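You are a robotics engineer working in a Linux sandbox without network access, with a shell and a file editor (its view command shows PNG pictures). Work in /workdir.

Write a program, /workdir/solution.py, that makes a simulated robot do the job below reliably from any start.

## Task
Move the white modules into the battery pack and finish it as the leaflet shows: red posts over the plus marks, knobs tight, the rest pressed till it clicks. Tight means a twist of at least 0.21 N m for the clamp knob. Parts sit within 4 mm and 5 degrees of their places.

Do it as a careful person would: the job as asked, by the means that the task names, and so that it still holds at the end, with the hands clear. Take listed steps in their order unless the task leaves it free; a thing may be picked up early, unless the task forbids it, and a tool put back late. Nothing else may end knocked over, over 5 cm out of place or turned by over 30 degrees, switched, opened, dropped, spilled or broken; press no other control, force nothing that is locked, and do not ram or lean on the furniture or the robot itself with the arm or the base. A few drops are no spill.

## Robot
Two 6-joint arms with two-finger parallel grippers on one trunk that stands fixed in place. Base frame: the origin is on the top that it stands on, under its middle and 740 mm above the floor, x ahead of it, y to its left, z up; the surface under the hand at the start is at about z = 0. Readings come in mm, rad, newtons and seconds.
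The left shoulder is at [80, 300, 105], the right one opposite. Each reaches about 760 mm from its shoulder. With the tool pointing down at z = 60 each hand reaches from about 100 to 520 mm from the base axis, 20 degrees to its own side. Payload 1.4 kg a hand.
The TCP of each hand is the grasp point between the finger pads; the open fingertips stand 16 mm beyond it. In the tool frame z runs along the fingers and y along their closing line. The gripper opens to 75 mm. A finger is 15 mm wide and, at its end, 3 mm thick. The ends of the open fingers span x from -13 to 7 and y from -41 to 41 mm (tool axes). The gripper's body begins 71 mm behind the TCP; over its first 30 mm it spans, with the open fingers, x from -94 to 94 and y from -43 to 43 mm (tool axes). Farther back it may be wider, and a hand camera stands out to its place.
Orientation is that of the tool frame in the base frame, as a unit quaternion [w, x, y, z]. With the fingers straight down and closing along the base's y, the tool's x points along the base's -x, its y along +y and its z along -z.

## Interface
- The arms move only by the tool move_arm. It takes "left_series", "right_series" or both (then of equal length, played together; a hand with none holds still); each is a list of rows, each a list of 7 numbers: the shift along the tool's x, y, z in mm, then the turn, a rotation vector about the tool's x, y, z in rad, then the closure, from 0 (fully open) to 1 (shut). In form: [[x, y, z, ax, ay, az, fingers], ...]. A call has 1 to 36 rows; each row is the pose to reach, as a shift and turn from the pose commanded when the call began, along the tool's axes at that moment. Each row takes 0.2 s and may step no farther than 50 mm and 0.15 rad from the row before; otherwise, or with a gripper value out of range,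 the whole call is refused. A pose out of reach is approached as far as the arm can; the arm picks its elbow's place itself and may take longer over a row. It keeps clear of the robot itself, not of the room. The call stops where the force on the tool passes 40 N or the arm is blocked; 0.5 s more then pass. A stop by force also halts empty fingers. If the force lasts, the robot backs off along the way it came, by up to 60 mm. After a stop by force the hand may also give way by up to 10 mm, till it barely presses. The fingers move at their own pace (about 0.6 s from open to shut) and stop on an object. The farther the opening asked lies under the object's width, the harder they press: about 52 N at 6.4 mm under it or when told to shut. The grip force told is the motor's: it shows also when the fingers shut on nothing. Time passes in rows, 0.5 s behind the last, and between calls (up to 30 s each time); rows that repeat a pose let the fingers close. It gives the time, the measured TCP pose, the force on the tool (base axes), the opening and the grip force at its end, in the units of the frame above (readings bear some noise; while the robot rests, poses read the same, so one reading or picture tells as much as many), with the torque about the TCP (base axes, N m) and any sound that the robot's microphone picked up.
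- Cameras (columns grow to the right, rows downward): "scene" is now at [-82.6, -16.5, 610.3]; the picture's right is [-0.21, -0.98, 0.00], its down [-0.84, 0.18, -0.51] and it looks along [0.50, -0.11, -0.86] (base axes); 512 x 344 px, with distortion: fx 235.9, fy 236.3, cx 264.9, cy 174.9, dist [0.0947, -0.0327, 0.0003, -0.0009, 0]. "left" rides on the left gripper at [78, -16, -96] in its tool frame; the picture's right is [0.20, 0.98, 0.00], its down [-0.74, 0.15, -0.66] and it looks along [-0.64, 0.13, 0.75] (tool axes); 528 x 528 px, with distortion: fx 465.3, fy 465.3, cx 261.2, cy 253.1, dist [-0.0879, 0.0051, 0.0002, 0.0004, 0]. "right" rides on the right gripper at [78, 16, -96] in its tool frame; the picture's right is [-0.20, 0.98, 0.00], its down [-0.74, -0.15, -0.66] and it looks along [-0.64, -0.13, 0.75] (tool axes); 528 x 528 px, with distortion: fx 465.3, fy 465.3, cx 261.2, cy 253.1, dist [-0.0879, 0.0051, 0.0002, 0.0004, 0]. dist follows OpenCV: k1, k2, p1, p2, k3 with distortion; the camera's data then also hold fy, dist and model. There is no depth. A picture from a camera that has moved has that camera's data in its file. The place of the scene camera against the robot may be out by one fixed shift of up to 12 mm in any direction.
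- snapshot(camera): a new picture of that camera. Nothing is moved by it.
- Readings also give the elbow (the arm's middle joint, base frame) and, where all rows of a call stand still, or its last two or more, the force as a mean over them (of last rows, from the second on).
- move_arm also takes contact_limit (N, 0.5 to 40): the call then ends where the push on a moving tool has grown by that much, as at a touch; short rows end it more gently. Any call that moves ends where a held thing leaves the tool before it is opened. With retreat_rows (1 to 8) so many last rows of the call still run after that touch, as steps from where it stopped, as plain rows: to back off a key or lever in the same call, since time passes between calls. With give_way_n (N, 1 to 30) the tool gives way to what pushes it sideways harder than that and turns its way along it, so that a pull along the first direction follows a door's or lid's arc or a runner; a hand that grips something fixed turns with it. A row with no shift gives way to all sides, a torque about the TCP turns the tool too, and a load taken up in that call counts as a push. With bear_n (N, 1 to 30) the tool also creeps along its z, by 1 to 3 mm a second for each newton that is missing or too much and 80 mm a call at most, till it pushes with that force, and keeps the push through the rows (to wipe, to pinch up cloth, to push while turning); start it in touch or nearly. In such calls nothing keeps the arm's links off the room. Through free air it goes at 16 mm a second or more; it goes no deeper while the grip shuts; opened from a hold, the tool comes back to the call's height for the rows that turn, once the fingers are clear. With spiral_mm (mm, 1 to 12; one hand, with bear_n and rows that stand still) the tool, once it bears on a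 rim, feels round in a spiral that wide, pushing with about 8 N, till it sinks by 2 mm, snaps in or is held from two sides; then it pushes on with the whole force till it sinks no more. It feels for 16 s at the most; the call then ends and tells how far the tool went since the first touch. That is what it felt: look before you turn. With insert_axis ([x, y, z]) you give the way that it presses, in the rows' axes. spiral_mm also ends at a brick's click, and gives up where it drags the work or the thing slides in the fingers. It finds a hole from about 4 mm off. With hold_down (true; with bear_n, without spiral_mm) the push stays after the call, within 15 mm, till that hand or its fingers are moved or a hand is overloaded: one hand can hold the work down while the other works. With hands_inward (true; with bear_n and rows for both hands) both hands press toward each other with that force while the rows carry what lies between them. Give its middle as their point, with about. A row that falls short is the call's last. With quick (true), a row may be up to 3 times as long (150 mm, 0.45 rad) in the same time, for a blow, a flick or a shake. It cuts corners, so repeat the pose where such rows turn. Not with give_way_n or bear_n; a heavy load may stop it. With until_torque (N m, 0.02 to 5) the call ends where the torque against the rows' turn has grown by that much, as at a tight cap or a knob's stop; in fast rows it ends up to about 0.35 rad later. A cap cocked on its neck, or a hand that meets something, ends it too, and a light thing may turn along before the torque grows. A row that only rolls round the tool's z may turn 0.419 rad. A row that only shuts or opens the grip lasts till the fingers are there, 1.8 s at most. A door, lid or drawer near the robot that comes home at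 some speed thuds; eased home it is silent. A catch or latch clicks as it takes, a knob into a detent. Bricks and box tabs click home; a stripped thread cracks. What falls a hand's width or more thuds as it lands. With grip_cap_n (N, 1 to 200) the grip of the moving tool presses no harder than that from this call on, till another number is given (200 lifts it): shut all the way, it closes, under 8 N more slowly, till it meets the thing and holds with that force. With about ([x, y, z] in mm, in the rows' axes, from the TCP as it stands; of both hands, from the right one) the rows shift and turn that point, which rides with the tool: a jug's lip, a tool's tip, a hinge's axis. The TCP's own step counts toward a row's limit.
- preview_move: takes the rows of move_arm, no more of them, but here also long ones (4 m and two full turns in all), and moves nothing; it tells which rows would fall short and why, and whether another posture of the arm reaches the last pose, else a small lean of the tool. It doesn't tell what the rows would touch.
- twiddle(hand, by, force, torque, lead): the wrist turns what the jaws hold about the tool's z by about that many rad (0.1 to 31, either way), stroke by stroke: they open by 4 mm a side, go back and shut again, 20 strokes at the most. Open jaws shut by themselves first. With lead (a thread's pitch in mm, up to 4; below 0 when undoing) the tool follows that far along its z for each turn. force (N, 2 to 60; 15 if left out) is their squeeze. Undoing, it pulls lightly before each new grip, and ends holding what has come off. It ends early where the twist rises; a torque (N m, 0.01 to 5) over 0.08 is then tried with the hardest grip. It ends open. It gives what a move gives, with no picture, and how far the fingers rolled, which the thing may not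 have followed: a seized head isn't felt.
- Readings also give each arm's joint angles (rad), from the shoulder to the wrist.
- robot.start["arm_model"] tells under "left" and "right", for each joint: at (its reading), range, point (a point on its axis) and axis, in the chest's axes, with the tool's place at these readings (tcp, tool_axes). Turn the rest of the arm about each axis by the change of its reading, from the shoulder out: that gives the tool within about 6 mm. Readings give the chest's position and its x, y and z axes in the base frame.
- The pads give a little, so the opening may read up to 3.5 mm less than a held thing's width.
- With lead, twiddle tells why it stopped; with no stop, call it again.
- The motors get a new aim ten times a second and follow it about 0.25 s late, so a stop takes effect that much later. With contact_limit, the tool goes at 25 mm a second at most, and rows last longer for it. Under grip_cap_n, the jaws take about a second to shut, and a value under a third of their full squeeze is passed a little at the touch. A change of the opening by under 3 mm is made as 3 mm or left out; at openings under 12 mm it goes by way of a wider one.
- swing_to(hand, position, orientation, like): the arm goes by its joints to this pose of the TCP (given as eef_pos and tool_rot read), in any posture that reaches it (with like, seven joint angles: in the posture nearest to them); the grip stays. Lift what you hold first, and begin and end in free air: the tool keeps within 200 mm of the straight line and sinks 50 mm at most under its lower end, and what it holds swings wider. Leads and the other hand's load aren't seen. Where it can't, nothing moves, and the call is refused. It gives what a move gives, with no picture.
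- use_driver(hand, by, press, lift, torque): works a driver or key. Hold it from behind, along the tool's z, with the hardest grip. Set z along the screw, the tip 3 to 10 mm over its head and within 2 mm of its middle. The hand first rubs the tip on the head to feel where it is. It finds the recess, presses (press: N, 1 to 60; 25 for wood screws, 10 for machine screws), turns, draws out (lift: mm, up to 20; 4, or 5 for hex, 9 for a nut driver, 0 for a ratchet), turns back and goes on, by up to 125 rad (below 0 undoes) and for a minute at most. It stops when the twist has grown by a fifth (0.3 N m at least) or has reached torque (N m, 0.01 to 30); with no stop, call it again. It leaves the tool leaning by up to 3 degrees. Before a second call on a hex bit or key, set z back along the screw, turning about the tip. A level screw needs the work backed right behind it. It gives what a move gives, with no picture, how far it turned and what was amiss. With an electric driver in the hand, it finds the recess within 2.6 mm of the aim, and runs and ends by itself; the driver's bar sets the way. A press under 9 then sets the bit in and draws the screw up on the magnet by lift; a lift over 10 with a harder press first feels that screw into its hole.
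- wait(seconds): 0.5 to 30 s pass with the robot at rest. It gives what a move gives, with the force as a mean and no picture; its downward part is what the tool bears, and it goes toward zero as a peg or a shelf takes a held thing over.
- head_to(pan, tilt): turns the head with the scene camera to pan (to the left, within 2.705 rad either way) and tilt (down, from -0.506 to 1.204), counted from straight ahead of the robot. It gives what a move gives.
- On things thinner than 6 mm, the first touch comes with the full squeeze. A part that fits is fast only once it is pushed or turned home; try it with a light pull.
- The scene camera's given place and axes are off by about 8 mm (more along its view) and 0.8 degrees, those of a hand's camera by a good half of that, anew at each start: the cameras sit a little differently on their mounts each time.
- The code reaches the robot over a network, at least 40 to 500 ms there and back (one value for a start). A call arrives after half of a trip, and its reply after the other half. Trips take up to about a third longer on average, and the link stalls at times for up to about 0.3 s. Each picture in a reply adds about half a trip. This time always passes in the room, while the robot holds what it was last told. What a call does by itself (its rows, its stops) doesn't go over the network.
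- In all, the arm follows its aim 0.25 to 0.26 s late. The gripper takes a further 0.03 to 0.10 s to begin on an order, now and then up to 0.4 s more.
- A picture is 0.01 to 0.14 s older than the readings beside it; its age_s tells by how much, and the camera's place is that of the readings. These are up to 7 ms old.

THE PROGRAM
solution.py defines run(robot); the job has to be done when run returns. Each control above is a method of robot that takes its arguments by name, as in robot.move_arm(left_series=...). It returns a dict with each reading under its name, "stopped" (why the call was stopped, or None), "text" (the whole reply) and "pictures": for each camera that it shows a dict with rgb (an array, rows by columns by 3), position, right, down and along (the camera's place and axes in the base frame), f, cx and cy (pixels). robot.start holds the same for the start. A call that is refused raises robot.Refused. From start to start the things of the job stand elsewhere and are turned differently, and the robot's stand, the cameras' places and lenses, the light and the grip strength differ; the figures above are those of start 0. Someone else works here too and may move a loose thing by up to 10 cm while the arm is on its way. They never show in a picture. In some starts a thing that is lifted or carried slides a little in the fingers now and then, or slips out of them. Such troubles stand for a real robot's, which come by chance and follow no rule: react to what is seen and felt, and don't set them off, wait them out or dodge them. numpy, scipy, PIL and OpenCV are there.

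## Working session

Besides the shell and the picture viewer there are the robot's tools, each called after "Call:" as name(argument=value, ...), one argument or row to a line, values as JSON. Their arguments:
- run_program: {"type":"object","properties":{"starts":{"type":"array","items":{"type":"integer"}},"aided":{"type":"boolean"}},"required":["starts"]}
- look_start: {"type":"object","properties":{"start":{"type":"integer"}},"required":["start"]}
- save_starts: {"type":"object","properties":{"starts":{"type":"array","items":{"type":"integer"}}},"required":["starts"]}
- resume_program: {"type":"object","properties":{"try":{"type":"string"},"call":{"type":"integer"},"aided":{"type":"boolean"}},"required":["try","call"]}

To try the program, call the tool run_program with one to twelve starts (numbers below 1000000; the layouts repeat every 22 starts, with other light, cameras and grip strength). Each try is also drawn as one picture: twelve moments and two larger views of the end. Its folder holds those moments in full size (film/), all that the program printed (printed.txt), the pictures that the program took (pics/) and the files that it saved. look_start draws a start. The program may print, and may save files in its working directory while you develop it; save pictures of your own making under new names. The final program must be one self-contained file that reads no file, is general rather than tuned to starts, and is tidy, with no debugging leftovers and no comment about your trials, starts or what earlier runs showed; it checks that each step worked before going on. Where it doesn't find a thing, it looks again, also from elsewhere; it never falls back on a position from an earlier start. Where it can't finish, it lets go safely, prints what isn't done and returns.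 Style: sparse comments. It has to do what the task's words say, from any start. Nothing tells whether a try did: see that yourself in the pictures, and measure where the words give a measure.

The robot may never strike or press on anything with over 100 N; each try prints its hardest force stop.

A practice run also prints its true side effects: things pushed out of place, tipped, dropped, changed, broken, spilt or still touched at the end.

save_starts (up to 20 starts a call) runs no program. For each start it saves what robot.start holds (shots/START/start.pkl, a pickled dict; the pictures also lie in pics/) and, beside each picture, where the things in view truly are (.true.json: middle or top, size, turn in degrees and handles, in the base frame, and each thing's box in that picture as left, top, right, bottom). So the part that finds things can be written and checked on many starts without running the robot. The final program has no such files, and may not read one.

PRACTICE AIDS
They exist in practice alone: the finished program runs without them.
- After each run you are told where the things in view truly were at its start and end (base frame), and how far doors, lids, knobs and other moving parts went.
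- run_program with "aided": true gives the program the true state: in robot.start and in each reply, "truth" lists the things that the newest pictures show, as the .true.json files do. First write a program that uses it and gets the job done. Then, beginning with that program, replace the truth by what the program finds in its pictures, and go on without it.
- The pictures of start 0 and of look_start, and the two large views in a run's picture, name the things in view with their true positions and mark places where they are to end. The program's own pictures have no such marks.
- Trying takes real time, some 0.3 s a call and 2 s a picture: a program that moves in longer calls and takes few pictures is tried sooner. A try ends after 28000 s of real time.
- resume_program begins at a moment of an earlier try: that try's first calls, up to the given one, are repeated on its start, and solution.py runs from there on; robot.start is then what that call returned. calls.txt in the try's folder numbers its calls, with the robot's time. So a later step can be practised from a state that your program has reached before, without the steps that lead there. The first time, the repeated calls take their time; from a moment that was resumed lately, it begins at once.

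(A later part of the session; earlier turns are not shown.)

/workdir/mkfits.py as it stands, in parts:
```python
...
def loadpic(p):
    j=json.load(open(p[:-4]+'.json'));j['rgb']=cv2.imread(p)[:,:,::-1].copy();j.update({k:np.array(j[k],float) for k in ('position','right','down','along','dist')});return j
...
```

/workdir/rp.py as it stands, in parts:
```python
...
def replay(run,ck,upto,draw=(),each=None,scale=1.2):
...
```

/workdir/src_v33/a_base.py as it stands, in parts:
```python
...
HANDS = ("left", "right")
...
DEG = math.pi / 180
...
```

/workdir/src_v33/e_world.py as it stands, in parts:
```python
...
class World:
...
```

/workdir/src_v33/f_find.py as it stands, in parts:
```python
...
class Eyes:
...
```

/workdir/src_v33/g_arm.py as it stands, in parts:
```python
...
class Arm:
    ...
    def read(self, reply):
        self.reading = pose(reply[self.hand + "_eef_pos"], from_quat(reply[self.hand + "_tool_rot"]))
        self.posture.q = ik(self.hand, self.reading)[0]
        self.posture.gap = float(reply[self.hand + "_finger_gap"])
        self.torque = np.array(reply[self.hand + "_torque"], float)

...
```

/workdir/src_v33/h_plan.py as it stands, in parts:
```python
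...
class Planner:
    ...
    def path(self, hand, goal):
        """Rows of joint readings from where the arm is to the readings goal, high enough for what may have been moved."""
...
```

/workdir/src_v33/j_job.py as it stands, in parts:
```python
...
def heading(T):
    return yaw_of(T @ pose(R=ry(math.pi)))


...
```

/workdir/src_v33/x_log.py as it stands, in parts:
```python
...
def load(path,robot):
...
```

```bash
cd /workdir && cat src/f_find.py src/i_cell.py
```

```text
# Finding things in a picture by their colours.

def rests_period(kind, rest):
    return kind.period if abs(rest[2, 2]) > 0.9 else 2 * math.pi


class Finder:
    def __init__(self, world, ground, eye, view):
        self.ground, self.eye, self.view = ground, eye, view
        self.lifts = {FRAME: (14, 0) if world.all(REST) else (14,), SPACER: (6, 0)}
        self.cell = 1 if eye == "scene" else 3
        columns, rows = np.meshgrid(np.arange(0, view.w, self.cell), np.arange(0, view.h, self.cell))
        self.uv = np.stack([columns, rows], -1).astype(np.float32)
        self.rays = view.rays(self.uv).reshape(-1, 3)
        self.camera = world.camera(eye)[0]
        self.near = np.zeros(columns.shape, np.float32)
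        self.known = np.full(columns.shape, -1)
        self.cover(world.scene(eye))

    def cover(self, scene):
        near, colour, which = (v.reshape(self.near.shape) for v in cast(self.rays, self.camera, scene))
        hit = (which >= 0) & (near > self.near)
        self.near[hit], self.known[hit] = near[hit], colour[hit]

    def seeds(self, kind, most):
        """Middles of the patches of a kind's colour that nothing known accounts for."""
        view, level = self.view, apply(kind.rests[0], kind.anchor)[2]
        ground = view.on_level(self.camera, self.uv, level)
        depth = (ground - self.camera[:3, 3]) @ self.camera[:3, 2]
        usable = self.ground.holds(ground) & (depth < (1200 if self.eye == "scene" else 620))
        taken = cv2.dilate((self.known >= 0).astype(np.uint8), np.ones((3, 3), np.uint8)) > 0
        like = (view.like(kind.colour) * view.valid)[::self.cell, ::self.cell] * usable * ~taken
        patch = min(kind.shape.radius * 0.35, 40) if kind not in (CHASSIS, MODULE) else 12
        size = patch * view.f[0] / np.median(depth[usable]) / self.cell if usable.any() else 1
        around = cv2.GaussianBlur(view.like(kind.colour)[::self.cell, ::self.cell].copy(), (0, 0), 3 * max(size, 1))
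        like = cv2.GaussianBlur(like, (0, 0), max(size, 1)) - around * (kind.shape.radius < 60)
        reach = 2 * int(max(size, 1.5)) + 1
        rows, columns = np.nonzero((like >= cv2.dilate(like, np.ones((reach, reach), np.uint8))) & (like > 0.1))
        order = np.argsort(-like[rows, columns])[:most]
        return ground[rows[order], columns[order]]

    def match(self, kind, poses, slide):
        """The best of these poses, each shifted in the picture by up to slide (mm): its score and the pose."""
        view, camera, shape = self.view, self.camera, kind.shape
        into = inv(camera)
        middle = apply(into @ poses[0], shape.middle)
        corners = np.vstack([apply(into @ T, shape.hull) for T in poses])
        if corners[:, 2].min() < 40:
            return -1.0, poses[0]
        uv = view.project(corners)
        step = max(shape.radius * view.f[0] / middle[2] / (30 if shape.radius > 100 else 17), 0.7)
        pad = int(slide * view.f[0] / middle[2] / step) + 1
        low, count = uv.min(0) - (3 + pad) * step, np.minimum(np.ptp(uv, axis=0) / step, 150).astype(int) + 7 + 2 * pad
        grid = low + step * np.stack(np.meshgrid(np.arange(count[0]), np.arange(count[1])), -1)
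        hidden = lookup(self.near, grid / self.cell)
        shown = lookup(view.valid, grid) * (hidden < 1 / (middle[2] + 0.2 * shape.radius))
        table = lookup(view.like("table"), grid)
        inside = {c: shown * ((lookup(view.like(c), grid) if c != ANY else 0.7 - 0.7 * table) * 1.3 - 0.3 - 0.7 * table)
                  for c in np.unique(shape.colours)}
        main = np.bincount(shape.colours, [np.prod(np.sort(np.ptp(s.corners, axis=0))[1:]) for s in shape.solids]).argmax()
        around = shown * (hidden == 0) * (table - (lookup(view.like(main), grid) if main != ANY else 0))
        inner = grid[pad:-pad, pad:-pad]
        rays, best = view.rays(inner).reshape(-1, 3), (-1.0, poses[0])
        for T in poses:
            M = inv(T) @ camera
            near, solid = (v.reshape(inner.shape[:2]) for v in shape.cast(M[:3, 3], rays @ M[:3, :3].T))
            body = near > 0
            ring = (cv2.dilate(body.astype(np.uint8), np.ones((5, 5), np.uint8)) > 0) & ~body
            total, weights = 0.0, 1e-6
            for evidence, mask in [(around, ring)] + [(inside[c], body & (shape.colours[solid] == c)) for c in inside]:
                if mask.any():
                    weight = math.sqrt(mask.sum())
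                    total = total + cv2.matchTemplate(evidence.astype(np.float32), mask.astype(np.float32), cv2.TM_CCORR) / weight
                    weights += weight
            if body.any() and total.max() / weights > best[0]:
                shift = (np.array(np.unravel_index(total.argmax(), total.shape))[::-1] - pad) * step
                centre = apply(T, shape.middle)
                there = view.on_level(camera, view.project(apply(into, centre)) + shift, centre[2])
                best = (float(total.max() / weights), shifted(T, there - centre))
        return best

    def guess(self, kind, seed, rest):
        period = rests_period(kind, rest)
        stride = min(0.3, 14 / kind.shape.radius)
        yaws = np.linspace(0, period, math.ceil(period / stride), endpoint=False)
        anchor, eye = apply(rest, kind.anchor), self.camera[:3, 3]
        seed = eye + (seed - eye) * (anchor[2] - eye[2]) / (seed[2] - eye[2])
        poses = [flat(*seed[:2], yaw) @ pose((-anchor[0], -anchor[1], 0)) @ rest for yaw in yaws]
        score, T = self.match(kind, poses, 20 if kind in (CHASSIS, MODULE) else 0.7 * kind.shape.radius)
        if score > 0.1:
            centre = pose(apply(T, kind.shape.middle) * (1, 1, 0))
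            turns = np.linspace(-1, 1, 7) * min(stride, period / 2) if period > 0.1 else [0]
            score, T = self.match(kind, [centre @ flat(0, 0, a) @ inv(centre) @ T for a in turns], 0.12 * kind.shape.radius)
        return score, T

    def leaflet(self):
        """The leaflet's pose by its lower edge: paper behind it, table before it and beside its ends."""
        def strip(x0, x1, y0, y1):
            return np.array([(x, y, 0) for x in np.linspace(x0, x1, 9) for y in (y0, y1)])

        view, into = self.view, inv(self.camera)
        taken = cv2.dilate((self.known >= 0).astype(np.float32), np.ones((3, 3), np.uint8))
        paper, table = view.like("paper") * view.valid * (1 - taken), np.maximum(view.like("table") * view.valid, 0.7 * taken)
        parts = ((paper, strip(-200, 200, 5, 14)), (table, strip(-200, 200, -14, -7)), (table, strip(224, 250, -4, 12)),
                 (table, strip(-250, -224, -4, 12)), (paper, strip(170, 200, 5, 14)), (paper, strip(-200, -170, 5, 14)),
                 (1 - table, strip(-190, 190, 50, 110)))
        places = np.stack(np.meshgrid(np.arange(330, 740, 4), np.arange(-520, 521, 8), 0), -1).reshape(-1, 1, 3)
        best = (0.0, None)
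        for yaw in np.arange(-0.5, 0.51, 0.04) - math.pi / 2:
            score, left = np.ones(len(places)), np.arange(len(places))
            for evidence, points in parts:
                uv = view.project(apply(into, places[left] + points @ rz(yaw).T))
                score[left] *= 0.15 + 0.85 * lookup(evidence, uv).mean(1)
                left = left[score[left] > max(best[0], 0.02)]
            if len(left):
                k = left[score[left].argmax()]
                best = (float(score[k]), flat(*places[k, 0, :2], yaw))
        return best

    def guesses(self, kind, least, fallen):
        if kind is LEAFLET:
            found = [self.leaflet()] if self.eye == "scene" else []
        else:
            rests = [shifted(rest, (0, 0, lift)) for rest in kind.rests for lift in self.lifts.get(kind, (0,))]
            found = [self.guess(kind, seed, rest) for seed in self.seeds(kind, 6 + kind.count) for rest in rests + kind.falls * fallen]
        return [guess for guess in found if guess[0] > least]


class Ground:
    """Where the table has been seen, in cells of 10 mm."""

    def __init__(self):
        self.points = np.stack(np.meshgrid(np.arange(-150, 851, 10.0), np.arange(-950, 951, 10.0), 0.0), -1)[:, :, 0]
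        self.table = np.zeros(self.points.shape[:2], bool)
        self.bare, self.outline = self.table.copy(), self.table.astype(np.uint8)

    def under(self, scene):
        mask = np.zeros(self.table.shape, np.uint8)
        for shape, T in scene:
            for solid in shape.solids if shape is TRUNK else [shape]:
                cells = (apply(T, solid.corners) - self.points[0, 0])[:, :2] / 10
                cv2.fillConvexPoly(mask, cv2.convexHull(np.round(cells).astype(np.int32)), 1)
        return mask

    def note(self, view, camera, scene):
        Q = apply(inv(camera), self.points)
        bare = (Q[..., 2] > 50) & (Q[..., 2] < 1200) & (lookup(view.like("table") * view.valid, view.project(Q)) > 0.6)
        self.bare |= bare
        self.table |= bare | (cv2.dilate(self.under(scene), np.ones((3, 3), np.uint8)) > 0)
        cells = cv2.findNonZero(cv2.morphologyEx(self.table.astype(np.uint8), cv2.MORPH_OPEN, np.ones((5, 5), np.uint8)))
        if cells is not None:
            cv2.fillConvexPoly(self.outline, cv2.convexHull(cells), 1)

    def holds(self, P):
        return lookup(cv2.erode(self.outline, np.ones((3, 3), np.uint8)), (P - self.points[0, 0])[..., :2] / 10) > 0

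    def near(self, point, reach):
        return np.exp(-np.sum((self.points - point)[..., :2] ** 2, axis=-1) / reach ** 2)

    def room(self, obstacles):
        free = cv2.morphologyEx(self.table.astype(np.uint8), cv2.MORPH_CLOSE, np.ones((2, 2), np.uint8)) & ~self.under(obstacles)
        return 10 * cv2.distanceTransform(free, cv2.DIST_L2, 5)

    def unexplained(self, scene):
        """For each cell, how much table about it has neither been seen bare nor lies by something known."""
        known = cv2.dilate(self.under(scene), np.ones((3, 3), np.uint8))
        open_cells = cv2.erode(self.outline, np.ones((5, 5), np.uint8)) & ~known & ~self.bare
        return cv2.GaussianBlur(open_cells.astype(np.float32), (0, 0), 3)


LARGE = (CHASSIS, FRAME, MODULE, FULL_RACK)
SEARCH_ORDER = ((CHASSIS,), (FRAME, MODULE, FULL_RACK), (LEAFLET,), (LINK, PLUG, MONITOR, KNOB), (STAND,), (SPACER, RED_CAP, BLACK_CAP))


class Eyes:
    def __init__(self, robot, world):
        self.robot, self.world, self.ground = robot, world, Ground()
        self.tables, self.leads = {eye: [] for eye in world.at}, []
        self.last_seen, self.lost = {}, set()

    def view_of(self, eye, picture):
        colour, share = table_colour(picture["rgb"])
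        if share > 0.12:
            self.tables[eye].append(colour)
        view = View(picture, np.median(self.tables[eye], axis=0) if self.tables[eye] else colour)
        self.world.aim(eye, view)
        return view

    def take(self, eye):
        return self.view_of(eye, self.robot.snapshot(camera=eye)["pictures"][eye])

    def lose(self, thing):
        if thing in self.world.things:
            self.world.remove(thing)
        self.last_seen[thing.kind] = thing.T[:3, 3]
        self.lost.add(thing.kind)
        self.ground.bare &= self.ground.near(thing.T[:3, 3], 170) < 0.37

    def lacks(self, kind):
        if kind in (FULL_RACK, SPACER) and bool(self.world.all(RACK)) != (kind is SPACER):
            return False
        return len(self.world.all(kind)) < kind.count

    def missing(self):
        return [kind for group in SEARCH_ORDER for kind in group if self.lacks(kind)]

    def shown(self, eye, view, thing):
        """The share of a thing that should show in a picture, and how much of that shows bare table instead."""
        camera, T = self.world.camera(eye)[0], self.world.where(thing)
        Q = apply(inv(camera) @ T, thing.shape.hull)
        uv = view.project(Q)
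        if Q[:, 2].max() < 30 or np.any(uv.max(0) < 0) or np.any(uv.min(0) > (view.w, view.h)):
            return 0.0, 0.0
        low, high = np.maximum(uv.min(0), -300), np.minimum(uv.max(0), 830)
        uv = np.stack(np.meshgrid(*np.linspace(low, high, 22).T), -1).reshape(-1, 2)
        uv = uv[cast(view.rays(uv), camera, [(thing.shape, T)])[2] == 0]
        if not len(uv):
            return 0.0, 0.0
        free = (cast(view.rays(uv), camera, self.world.scene(eye))[2] == self.world.things.index(thing)) * lookup(view.valid, uv)
        return float(free.mean()), float(free @ lookup(view.like("table"), uv) / (free.sum() + 1))

    def in_range(self, eye, things, farthest):
        camera, order = self.world.camera(eye)[0], []
        for thing in things:
            x, y, z = apply(inv(camera) @ self.world.where(thing), thing.shape.middle)
            if z < farthest + thing.shape.radius and max(abs(x), abs(y)) < (1.15 if eye == "scene" else 0.6) * z + 1.3 * thing.shape.radius:
                order.append(thing)
        return sorted(order, key=lambda t: KINDS.index(t.kind))

    def track(self, eye, view, things, farthest=520):
        """Fits the things that are in range; gives those that fit."""
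        return [t for t in self.in_range(eye, things, farthest) if self.world.fit(eye, view, t)]

    def look(self, eye, view=None):
        """Takes in a picture: known things are fitted, those that have gone are dropped, missing ones are sought."""
        view, world = view or self.take(eye), self.world
        farthest = 520 if eye in HANDS else 1100
        known = [t for t in world.things if t.kind is not LEAFLET and not t.hand]
        fitted = self.track(eye, view, known, farthest)
        for thing in self.in_range(eye, known, farthest):
            if thing not in fitted and thing.loose:
                share, bare = self.shown(eye, view, thing)
                if share > 0.5 and bare > 0.55:
                    self.lose(thing)
        self.ground.note(view, world.camera(eye)[0], [(t.shape, t.T) for t in world.things if not t.hand])
        return fitted + self.discover(eye, view)

    def rating(self, eye, view, score, T, kind):
        """How likely a guess is: by its colours, from near by also by its edges, and less so if it has the part fallen over."""
        world, merit = self.world, 0.0
        if eye in HANDS and score > 0.25 and kind.falls:
            thing = world.add(kind, T, LYING)
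            state, P = world.state(), world.P.copy()
            merit = world.fit(eye, view, thing, spread(3, 3), 0.2) or 0.0
            world.set_state(state)
            world.P = P
            world.remove(thing)
        return score + 1.3 * merit - 0.12 * kind.has_fallen(T)

    def discover(self, eye, view):
        finder, found = Finder(self.world, self.ground, eye, view) if self.missing() else None, []
        for group in SEARCH_ORDER:
            guesses = [(*guess, kind) for kind in group if self.lacks(kind) for guess in finder.guesses(kind, 0.15, kind in self.lost)]
            for score, T, kind in sorted(guesses, key=lambda guess: -self.rating(eye, view, *guess)):
                if self.lacks(kind) and (kind is LEAFLET or self.is_vacant(kind, T)):
                    plain = score > 0.25 if eye in HANDS or kind is LEAFLET else score > 0.42 and kind in LARGE
                    new = self.confirm(eye, view, kind, T) if plain else []
                    if new:
                        finder.cover([(thing.shape, thing.T) for thing in new])
                    elif kind is not LEAFLET:
                        self.leads.append((kind, T, score))
                    found += new
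        return found

    def is_vacant(self, kind, T, overlap=10.0, without=None):
        others = [(t.shape, t.T) for t in self.world.things if not t.hand and t.kind is not LEAFLET and t is not without]
        centre = apply(T, kind.shape.middle)[None]
        return all(gap_between(kind.shape, T, shape, at, 1) > -overlap and shape.distance(apply(inv(at), centre), 1) > 0
                   for shape, at in others + [(TRUNK, np.eye(4))])

    def confirm(self, eye, view, kind, T):
        """Adds a thing where its edges bear the guess out, with what belongs to it."""
        world = self.world
        thing = world.add(kind, T, LYING if kind in (MONITOR, PLUG) or T[2, 2] < 0.9 else ON_TABLE)
        thing.fallen = kind.has_fallen(T)
        if kind is LEAFLET:
            return [thing]
        least = (0.5 if eye in HANDS else 0.35) + 0.03 * thing.fallen
        shows = self.shown(eye, view, thing)[0] > (0.4 if kind in LARGE else 0.6) + 0.15 * thing.fallen
        if not shows or not world.fit(eye, view, thing, spread(3, 3), least) or not self.is_vacant(kind, thing.T, 4.5, thing):
            world.remove(thing)
            return []
        like, tight = world.place(thing), spread((1, 1, 0.1), (0.2, 0.2, 0.7))
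        if kind is FULL_RACK:
            spacers = [world.add(SPACER, thing.T @ slot, tight, like) for slot in SLOTS]
            rack = world.add(RACK, thing.T, tight, world.place(thing))
            world.remove(thing)
            return spacers + [rack]
        if kind is FRAME and not world.all(REST):
            return [thing, world.add(REST, shifted(thing.T, (0, 0, -14)), 3 * tight, like)]
        return [thing]


# Both arms and the cameras together: getting about, and finding what is on the table.

PARKED = np.array([1.35, -0.05, 1.0, 1.3, 0.0, 0.0])


class Cell:
    def __init__(self, robot):
        self.robot, self.world = robot, World()
        self.arms = {hand: Arm(robot, self.world, hand) for hand in HANDS}
        self.arms["left"].other, self.arms["right"].other = self.arms["right"], self.arms["left"]
        self.eyes = Eyes(robot, self.world)
        self.planner = Planner(self.world, self.eyes.ground)
        self.parked, self.started, self.surveyed = set(), False, False

    @property
    def chassis(self):
        return self.world.all(CHASSIS)[0]

    def go(self, hand, q):
        self.arms[hand].follow(self.planner.path(hand, q))

    def park(self, hand):
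        if hand not in self.parked:
            self.go(hand, PARKED * (SIDE[hand], 1, 1, 1, 1, 1))
            self.parked.add(hand)

    def take_up(self, hand):
        """Makes a hand the working one, with the other out of its way."""
        self.park(self.arms[hand].other.hand)
        self.parked.discard(hand)
        return self.arms[hand]

    def travel(self, hand, T):
        self.go(hand, self.take_up(hand).joints_for(T))

    def nearer_hand(self, point):
        return "left" if point[1] > 0 else "right"

    def bring_camera(self, point, distance=330.0, aside=0.0, hands=HANDS):
        """Sets a hand's camera where it sees a point; gives that hand, or None where there is no such view."""
        for hand in sorted(hands, key=lambda hand: hand != self.nearer_hand(point)):
            if np.linalg.norm(point - arm_foot(hand)) < 900:
                self.take_up(hand)
                T = self.planner.view_pose(hand, point, distance, aside)
                with contextlib.suppress(NoWay):
                    if T is not None:
                        self.travel(hand, T)
                        return hand
        return None

    def look_at(self, point, distance=330.0, aside=0.0, hands=HANDS):
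        hand = self.bring_camera(point, distance, aside, hands)
        return self.eyes.look(hand) if hand else []

    def scan(self, pans=(0.0, 0.6, -0.6), tilt=1.0):
        for hand in HANDS:
            self.park(hand)
        fitted = []
        for pan in pans:
            self.robot.head_to(pan=pan, tilt=tilt)
            fitted += self.eyes.look("scene")
        return fitted

    def lift_clear(self):
        """Raises both hands from where they start, straight up."""
        for hand, arm in self.arms.items():
            if hand not in self.parked:
                arm.follow(rows_through(hand, [arm.posture.q, self.planner.raised(hand, arm.posture.q, 240)]))

    def calibrate(self, hand):
        middle = apply(self.chassis.T, (0, -24, 10))
        toward = unit((arm_foot(hand) - middle) * (1, 1, 0)) * max(np.linalg.norm(arm_foot(hand) - middle) - 520, 0)
        for distance, aside in ((400, 0), (300, 0.9), (300, -0.9)):
            self.look_at(middle + toward, distance, aside, [hand])

    def search(self, kinds, patient=True, looks=30):
        """Follows up leads and looks over the table that nothing accounts for, till none of these kinds is missing."""
        eyes, ground = self.eyes, self.eyes.ground
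        fresh = np.min([np.linalg.norm(ground.points - arm_foot(hand), axis=-1) for hand in HANDS], axis=0) < 740
        for leaflet in self.world.all(LEAFLET):
            x, y, _ = np.moveaxis(apply(inv(leaflet.T), ground.points), -1, 0)
            fresh &= (np.abs(x) > 235 + 0.4 * y) | (y < -15)
        lost = [eyes.last_seen.pop(kind) for kind in kinds if kind in eyes.last_seen]
        for count in range(looks if patient else 6 * len(lost)):
            wanted = set(kinds) & set(eyes.missing())
            if not wanted:
                break
            if count == 12:
                self.scan()
            eyes.leads = [(kind, T, score) for kind, T, score in eyes.leads if eyes.lacks(kind) and eyes.is_vacant(kind, T)]
            leads = [3 * score * ground.near(apply(T, kind.shape.middle), 25) for kind, T, score in eyes.leads if kind in wanted]
            worth = np.max([0.6 * ground.unexplained(self.planner.obstacles()) + 0.01 * ground.outline] + leads, axis=0)
            worth = worth + sum(1.5 * ground.near(point, 130) * ground.outline for point in lost)
            place = ground.points[np.unravel_index((worth * fresh).argmax(), worth.shape)]
            fresh = fresh * (1 - 0.75 * ground.near(place, 80))
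            self.look_at(place, 330, (0, 0.8, -0.8)[count % 3])
            dbg('search', [k.name for k in wanted], place) #dbg

    def regain(self, things):
        """Looks for things that may have been moved together, ever farther from where they were."""
        hands = [hand for hand, arm in self.world.arms.items() if not arm.held]
        for shift in (3, 12, 45):
            self.world.shake(things, shift)
            pan = math.atan2(things[0].T[1, 3], things[0].T[0, 3] + 80)
            if things[0] in self.scan([pan]) + self.look_at(things[0].T[:3, 3], hands=hands):
                return
        raise Missing(f"the {things[0]} is not where it was")

    def survey(self):
        for hand in HANDS if not self.started else ():
            self.world.fit(hand, self.eyes.view_of(hand, self.robot.start["pictures"][hand]), None, least=0.45)
        self.started = True
        self.lift_clear()
        self.scan()
        if not self.world.all(CHASSIS):
            self.scan((0.3, -0.3), 0.85)
            self.search([CHASSIS])
        if not self.world.all(CHASSIS):
            raise Missing("the chassis was not found")
        for hand in HANDS:
            self.calibrate(hand)
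        self.search(KINDS, looks=12)
        self.surveyed = True
```

```bash
cd /workdir && cat pv.py rp.py t51.py; ls runs/034_start46/pics | head -60 | tr '\n' ' '
```

```text
import sys,cv2,numpy as np,os,glob
# pv.py RUNDIR-suffix a b [cols scale]
d='runs/'+sys.argv[1];a,b=int(sys.argv[2]),int(sys.argv[3])
cols=int(sys.argv[4]) if len(sys.argv)>4 else 3;scale=float(sys.argv[5]) if len(sys.argv)>5 else 0.8
P=sorted(glob.glob(d+'/pics/*.png'),key=lambda p:int(os.path.basename(p).split('_')[0]))
C=[int(l.split()[0]) for l in open(d+'/calls.txt') if 'snapshot' in l]
n=min(len(P),len(C));name=dict(zip(P[-n:],C[-n:]));P=[p for p in P if a<=name.get(p,-1)<=b]
ims=[]
for f in P:
    im=cv2.imread(f)
    if im.shape[0]==im.shape[1]: im=im[::-1,::-1].copy()
    im=(255*(im/255)**0.8).astype(np.uint8)
    im=cv2.resize(im,None,fx=scale,fy=scale,interpolation=cv2.INTER_CUBIC if scale>1 else cv2.INTER_AREA)
    cv2.putText(im,'%d %s'%(name[f],os.path.basename(f)[:-4]),(3,14),0,0.5,(0,255,255),1)
    ims.append(im)
H=max(i.shape[0] for i in ims);W=max(i.shape[1] for i in ims)
ims=[cv2.copyMakeBorder(i,0,H-i.shape[0],0,W-i.shape[1],cv2.BORDER_CONSTANT) for i in ims]
while len(ims)%cols: ims.append(np.zeros_like(ims[0]))
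cv2.imwrite('v/m.png',np.vstack([np.hstack(ims[i:i+cols]) for i in range(0,len(ims),cols)]))
# rp.py RUN ck upto [calls to draw]: replays logged replies through the present code
import sys
exec(open('devw.py').read())
class Done(BaseException): pass
class Replay:
    class Refused(Exception): pass
    def __init__(s,d,n,upto):
        s.d=d;s.calls=pickle.load(open(d+'/log.pkl','rb'))[1];s.upto=upto
        C=[l.split() for l in open(d+'/calls.txt') if l.split()[0].isdigit()]
        s.base=int(C[-1][0])-len(s.calls);s.n=n
        P=sorted(glob.glob(d+'/pics/*.png'),key=lambda p:int(os.path.basename(p).split('_')[0]))
        S=[s.base+i+1 for i,c in enumerate(s.calls) if c[0]=='snapshot'];s.pics=dict(zip(S,P[-len(S):]))
    def __getattr__(s,name):
        if name.startswith('__'): raise AttributeError(name)
        def f(**kw):
            s.hook(s.n)
            if s.n>=s.upto: raise Done()
            c=s.calls[s.n-s.base];s.n+=1
            if c[0]!=name: print('DIVERGED at',s.n,c[0],name);raise Done()
            r=dict(c[2])
            if name=='snapshot': r['pictures']={c[1]['camera']:loadpic(s.pics[s.n])};s.last=(s.n,c[1]['camera'])
            return r
        return f
def replay(run,ck,upto,draw=(),each=None,scale=1.2):
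    d='runs/'+run;R=Replay(d,ck,upto);R.last=(0,None);job=load(d+'/ck_%d.pkl'%ck,R);ims=[]
    take=job.eyes.view_of
    def view_of(eye,p): R.view=take(eye,p);return R.view
    job.eyes.view_of=view_of
    def hook(n):
        if each: each(n,job,R)
        if R.last[0]==n and n in draw:
            im=overlay(job.world,R.last[1],R.view,scale);cv2.putText(im,str(n),(3,14),0,0.5,(0,255,255),1);ims.append(im)
    R.hook=hook
    globals()['dbg']=lambda *a:print(R.n,*a)
    try: job.work()
    except Done: pass
    if ims: tile(ims,min(len(ims),2 if scale>1 else 3))
    return job
if sys.argv[0]=='rp.py':
    def each(n,job,R):
        c=R.calls[n-R.base-1];hand=next((h for h in HANDS if h+'_series' in c[1]),None)
        if hand: T=job.world.tool(hand);print(n,hand,len(c[1][hand+'_series']),'tool',T[:3,3],'z',T[:3,2]*10,'F',c[2][hand+'_contact_force'],'gap',c[2][hand+'_finger_gap'],'q',job.world.arms[hand].q/DEG)
        else: print(n,c[0])
    job=replay(sys.argv[1],int(sys.argv[2]),int(sys.argv[3]),[int(a) for a in sys.argv[4:]],each)
# t51.py RUN ck upto kind calls... : zoomed overlays round a thing, replaying with the run's own code unless NEW is set
import sys,os;B=sys.argv[1:];sys.argv=['x']
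exec(open('rp.py').read())
run,ck,upto,kind=B[0],int(B[1]),int(B[2]),globals()[B[3]];draw=[int(a) for a in B[4:]];ims=[]
def each(n,job,R):
    if R.last[0]==n and n in draw:
        W=job.world;t=job.held or W.all(kind)[0];eye=R.last[1];v=R.view
        P=apply(inv(W.camera(eye)[0])@W.where(t),t.shape.middle-(0,0,8));s=5.5*P[2]/300*(45/ (t.shape.radius+8))
        im=overlay(W,eye,v,s);c=(np.array([v.w,v.h])-v.project(P))*s
        im=cv2.getRectSubPix(im,(420,520),tuple(map(float,c)));cv2.putText(im,str(n),(3,14),0,0.5,(0,255,255),1);ims.append(im)
replay(run,ck,upto,(),each);tile(ims,3)
000_left.json 000_left.png 000_right.json 000_right.png 000_scene.json 000_scene.png 008_scene.json 008_scene.png 011_scene.json 011_scene.png 013_scene.json 013_scene.png 016_left.json 016_left.png 018_left.json 018_left.png 022_left.json 022_left.png 027_right.json 027_right.png 029_right.json 029_right.png 033_right.json 033_right.png 040_right.json 040_right.png 043_right.json 043_right.png 047_left.json 047_left.png 052_right.json 052_right.png 054_right.json 054_right.png 057_right.json 057_right.png 061_left.json 061_left.png 067_left.json 067_left.png 071_left.json 071_left.png 073_left.json 073_left.png 076_left.json 076_left.png 078_left.json 078_left.png 080_left.json 080_left.png 083_left.json 083_left.png 085_left.json 085_left.png 087_left.json 087_left.png 090_left.json 090_left.png 092_left.json 092_left.png 
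```

```bash
cd /workdir && export OMP_NUM_THREADS=1 OPENBLAS_NUM_THREADS=1 && python pv.py 034_start46 41 70 4 0.6
```

```text
(no output)
```

View /workdir/v/m.png

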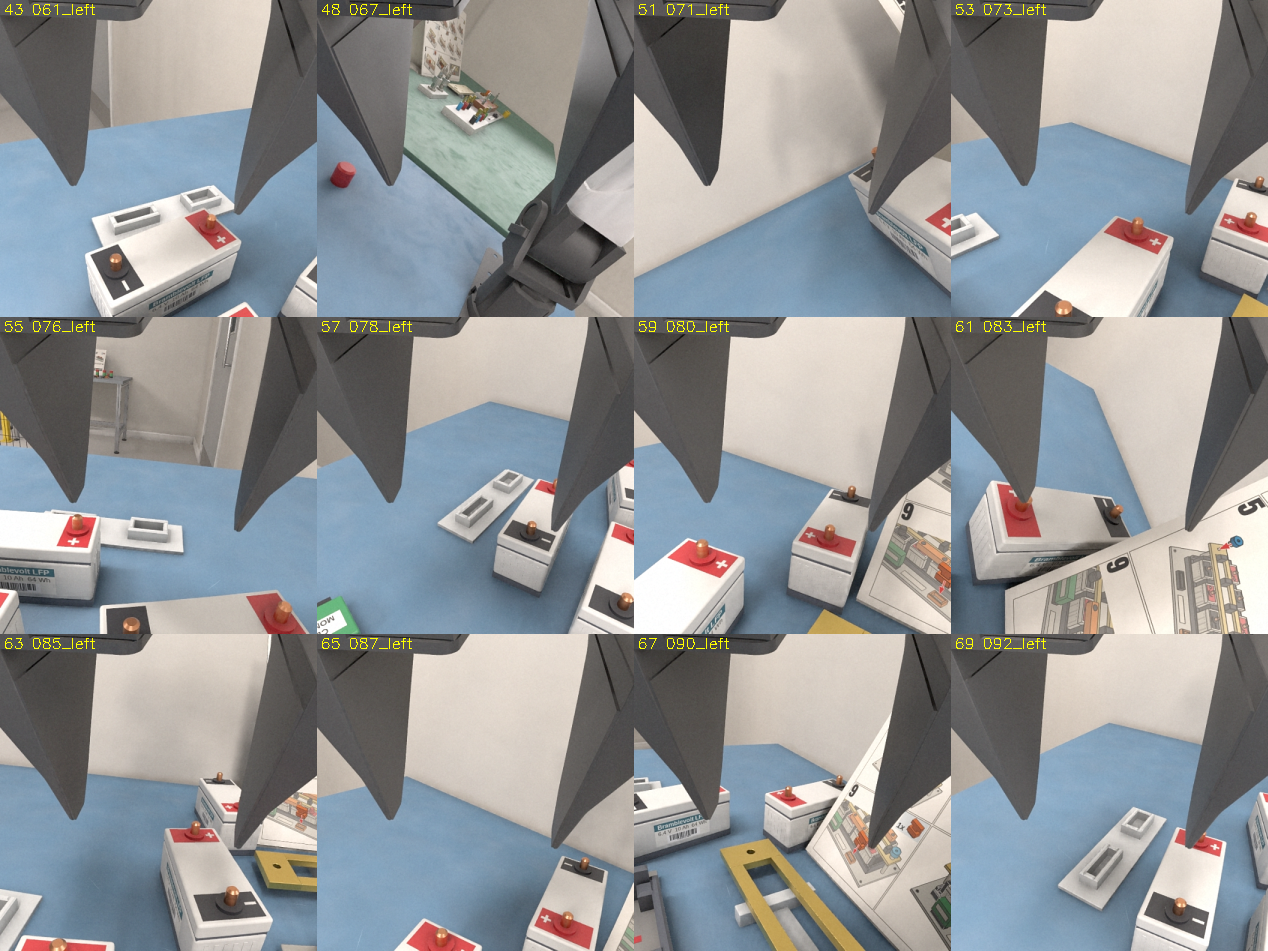

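```bash
cd /workdir && export OMP_NUM_THREADS=1 OPENBLAS_NUM_THREADS=1 && cat devw.py | head -40; cat > t60.py <<'E'
import sys;B=sys.argv[1:];sys.argv=['x']
exec(open('rp.py').read())
job=load('runs/%s/ck_%s.pkl'%tuple(B[:2]),None)
for t in job.world.things: print(t.kind.name,t.T[:3,3],'%.0f'%(heading(t.T)/DEG),'z',t.T[:3,2],t.hand,t.loose)
E
python t60.py 034_start46 57; python rp.py 034_start46 0 44 33 43 | grep -v tool | tail -30
```

```text
exec(open('fitgeo.py').read())
def world_from(r):
    W=World()
    for h in HANDS: W.arms[h].q=ik(h,reading(r,h))[0];W.arms[h].gap=r[h+'_finger_gap']
    return W
def overlay(W,eye,view,scale=2,extra=()):
    im=cv2.resize(np.clip(view.rgb,0,255).astype(np.uint8)[:,:,::-1].copy(),None,fx=scale,fy=scale,interpolation=cv2.INTER_CUBIC)
    C=W.camera(eye)[0];sc=W.scene(eye)
    for k,t in enumerate(W.things):
        E=Edges(view,C,sc,k,step=2.5 if eye=='scene' else 4,most=600)
        for p in E.uv: cv2.circle(im,(int((p[0]+0.5)*scale*16-8),int((p[1]+0.5)*scale*16-8)),10,(0,255,255),-1,cv2.LINE_AA,4)
    if eye in HANDS: im=im[::-1,::-1].copy()
    for t,txt in extra:
        p=view.project(apply(inv(C)@W.where(t),t.shape.middle))
        if eye in HANDS: p=np.array([view.w,view.h])-p
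        cv2.putText(im,txt,(int(p[0]*scale)+8,int(p[1]*scale)-8),0,0.4,(0,255,0),1)
    return im
def tile(ims,cols,out='v/m.png'):
    ims=list(ims);H=max(i.shape[0] for i in ims);Wd=max(i.shape[1] for i in ims)
    ims=[cv2.copyMakeBorder(i,0,H-i.shape[0],0,Wd-i.shape[1],cv2.BORDER_CONSTANT) for i in ims]
    while len(ims)%cols: ims.append(np.zeros_like(ims[0]))
    cv2.imwrite(out,np.vstack([np.hstack(ims[i:i+cols]) for i in range(0,len(ims),cols)]))
KN={'pack chassis':CHASSIS,'pack module':MODULE,'cooling spacer':SPACER,'clamp frame':FRAME,'clamp knob':KNOB,'busbar link':LINK}
def truth_pose(t):
    T=flat(*t['centre'][:2],t['yaw']*DEG,t['foot_top_z'][0])
    return T@pose((0,24,0)) if t['name']=='pack chassis' else T
def load_truth(s):
    out={}
    for c in ('scene','left','right'):
        d=json.load(open(f'shots/{s}/pics/000_{c}.true.json'))
        for t in d if isinstance(d,list) else d.get('things',d): out[tuple(t['centre'])]=t
    return list(out.values())
def add_truth(W,truth,sd=spread((0.4,0.4,0.1),(0.1,0.1,0.4))):
    for t in truth:
        if t['name'] in KN: W.add(KN[t['name']],truth_pose(t),sd)
chassis [359.68 280.46   0.08] 37 z [-0.  0.  1.] None False
cooling spacer [ 482.32 -155.62    5.76] -114 z [-0.  0.  1.] None True
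cooling spacer [ 485.65 -111.48    5.87] 60 z [-0. -0.  1.] None True
cooling spacer [489.58 -67.09   5.93] 43 z [-0. -0.  1.] None True
cooling spacer [492.49 -23.87   5.98] 121 z [ 0. -0.  1.] None True
cooling spacer [495.7   20.37   5.99] -145 z [-0.  0.  1.] None True
spacer rack [489.67 -67.38  -0.05] -156 z [ 0. -0.  1.] None False
module [450.23 521.4    0.1 ] 67 z [-0.  0.  1.] None True
clamp frame [513.88 277.82  13.88] -14 z [0. 0. 1.] None True
frame rest [513.84 277.41  -0.36] 179 z [ 0. -0.  1.] None False
module [280.26 509.2   -0.03] 54 z [ 0. -0.  1.] None True
leaflet [586. 240.   0.] 0 z [0. 0. 1.] None False
busbar link [165.89 127.36  -0.03] 78 z [0. 0. 1.] None True
service plug [155.32 492.49  12.97] -18 z [-0.3  -0.95 -0.08] None True
clamp knob [ 58.93 137.04   0.01] 153 z [-0. -0.  1.] None True
clamp knob [ 448.69 -236.84    0.02] -3 z [-0. -0.  1.] None True
black cap [ 422.23 -288.87    0.06] 69 z [0. 0. 1.] None True
cell monitor [117.21 715.93  10.77] -14 z [-0.26 -0.97  0.02] None True
plug stand [350.51 600.1   -0.03] 12 z [0. 0. 1.] None False
busbar link [125.04 -88.42  -0.01] 153 z [0. 0. 1.] None True
red cap [ 274.29 -307.81    0.  ] -143 z [-0.  0.  1.] None True
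busbar link [ 283.8  -167.76   -0.01] -113 z [ 0. -0.  1.] None True
module [611.1  481.09   0.05] -87 z [-0. -0.  1.] None TrueTraceback (most recent call last):
  File "/workdir/rp.py", line 44, in <module>
    job=replay(sys.argv[1],int(sys.argv[2]),int(sys.argv[3]),[int(a) for a in sys.argv[4:]],each)
  File "/workdir/rp.py", line 35, in replay
    try: job.work()
         ~~~~~~~~^^
  File "/workdir/src/k_work.py", line 287, in work
    going = self.persist(self.survey, lambda: self.surveyed, 6)
  File "/workdir/src/k_work.py", line 273, in persist
    action()
    ~~~~~~^^
  File "/workdir/src/i_cell.py", line 113, in survey
    self.world.fit(hand, self.eyes.view_of(hand, self.robot.start["pictures"][hand]), None, least=0.45)
                                                 ~~~~~~~~~~~~~~~~^^^^^^^^^^^^
TypeError: 'function' object is not subscriptable
```

View /workdir/v/m.png

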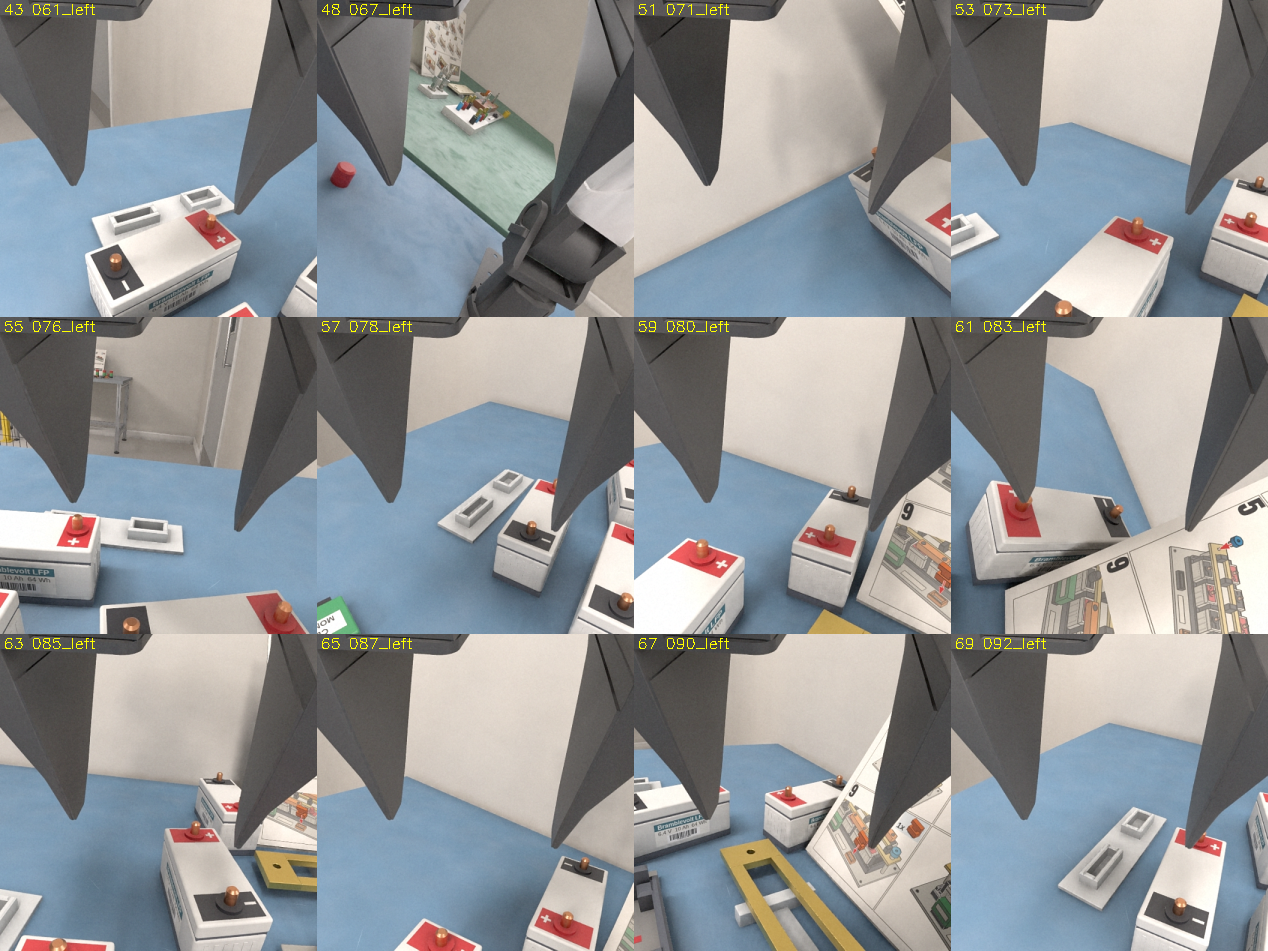

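```bash
cd /workdir && export OMP_NUM_THREADS=1 OPENBLAS_NUM_THREADS=1 && python - <<'E'
s=open('rp.py').read()
s=s.replace("s.upto=upto\n","s.upto=upto\n        s.start={'pictures':{h:loadpic(d+'/pics/000_%s.png'%h) for h in HANDS}} if os.path.exists(d+'/pics/000_left.png') else None\n",1).replace("import sys\n","import sys,os\n",1)
open('rp.py','w').write(s)
E
cat > t61.py <<'E'
import sys;B=sys.argv[1:];sys.argv=['x']
exec(open('rp.py').read())
oc=Eyes.confirm
def confirm(self,eye,view,kind,T):
    r=oc(self,eye,view,kind,T);print(self.robot.n,eye,'confirm',kind.name,T[:3,3],bool(r));return r
Eyes.confirm=confirm
of=World.fit
def fit(self,eye,view,thing,*a,**k):
    r=of(self,eye,view,thing,*a,**k)
    if thing is not None and thing.kind is globals()[B[3]]: print('   fit',eye,thing.kind.name,r)
    return r
World.fit=fit
replay(B[0],int(B[1]),int(B[2]),[int(a) for a in B[4:]])
E
python t61.py 034_start46 0 58 STAND 33 43 | tail -50
```

```text
6 scene confirm chassis [372.85 284.14   0.  ] True
6 scene confirm full rack [501.12 -74.06  -0.  ] True
6 scene confirm module [464.88 529.02   0.  ] True
6 scene confirm module [650.22 543.63   0.  ] True
6 scene confirm clamp frame [524.72 281.02  14.  ] True
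6 scene confirm module [292.32 516.93   0.  ] True
6 scene confirm leaflet [586. 240.   0.] True
19 right confirm busbar link [165.68 125.41  -0.  ] True
19 right confirm service plug [174.04 110.32   0.  ] False
21 right confirm service plug [153.58 489.36  12.9 ] True
28 right confirm clamp knob [ 57.93 136.87   0.  ] True
28 right confirm black cap [-22.1   62.94  -0.  ] False
28 search ['red cap', 'busbar link', 'clamp knob', 'black cap', 'cell monitor', 'plug stand', 'module'] [ 70. 130.   0.]
30 right confirm clamp knob [ 450.48 -235.78    0.  ] True
30 right confirm black cap [ 421.94 -289.09   -0.  ] True
30 search ['red cap', 'busbar link', 'clamp knob', 'black cap', 'cell monitor', 'plug stand', 'module'] [ 430. -290.    0.]
33 left confirm cell monitor [122.72 720.55  10.9 ] True
   fit left plug stand None
33 left confirm plug stand [ 108.08 1031.92    0.  ] False
   fit left plug stand None
33 left confirm plug stand [320.07 985.72  -0.  ] False
   fit left plug stand 0.5776938882545098
33 left confirm plug stand [353.41 602.93   0.  ] True
33 search ['red cap', 'busbar link', 'cell monitor', 'plug stand', 'module'] [120. 690.   0.]
36 right confirm busbar link [122.95 -89.42   0.  ] True
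36 right confirm busbar link [ 280.82 -165.84    0.  ] False
36 search ['red cap', 'module', 'busbar link'] [130. -90.   0.]
38 right confirm busbar link [ 284.13 -169.85    0.  ] False
38 right confirm red cap [ 274.98 -307.94    0.  ] True
38 search ['red cap', 'module', 'busbar link'] [ 290. -320.    0.]
40 right confirm busbar link [ 281.93 -168.89    0.  ] True
40 search ['module', 'busbar link'] [ 290. -170.    0.]
   fit left plug stand None
43 search ['module'] [350. 680.   0.]
48 search ['module'] [ 130. -420.    0.]
51 search ['module'] [740. 590.   0.]
   fit left plug stand None
53 left confirm module [608.82 479.84   0.  ] True
53 search ['module'] [560. 610.   0.]
   fit left plug stand None
55 search ['module'] [420. 690.   0.]
   fit left plug stand None
57 search ['module'] [290. 660.   0.]
```

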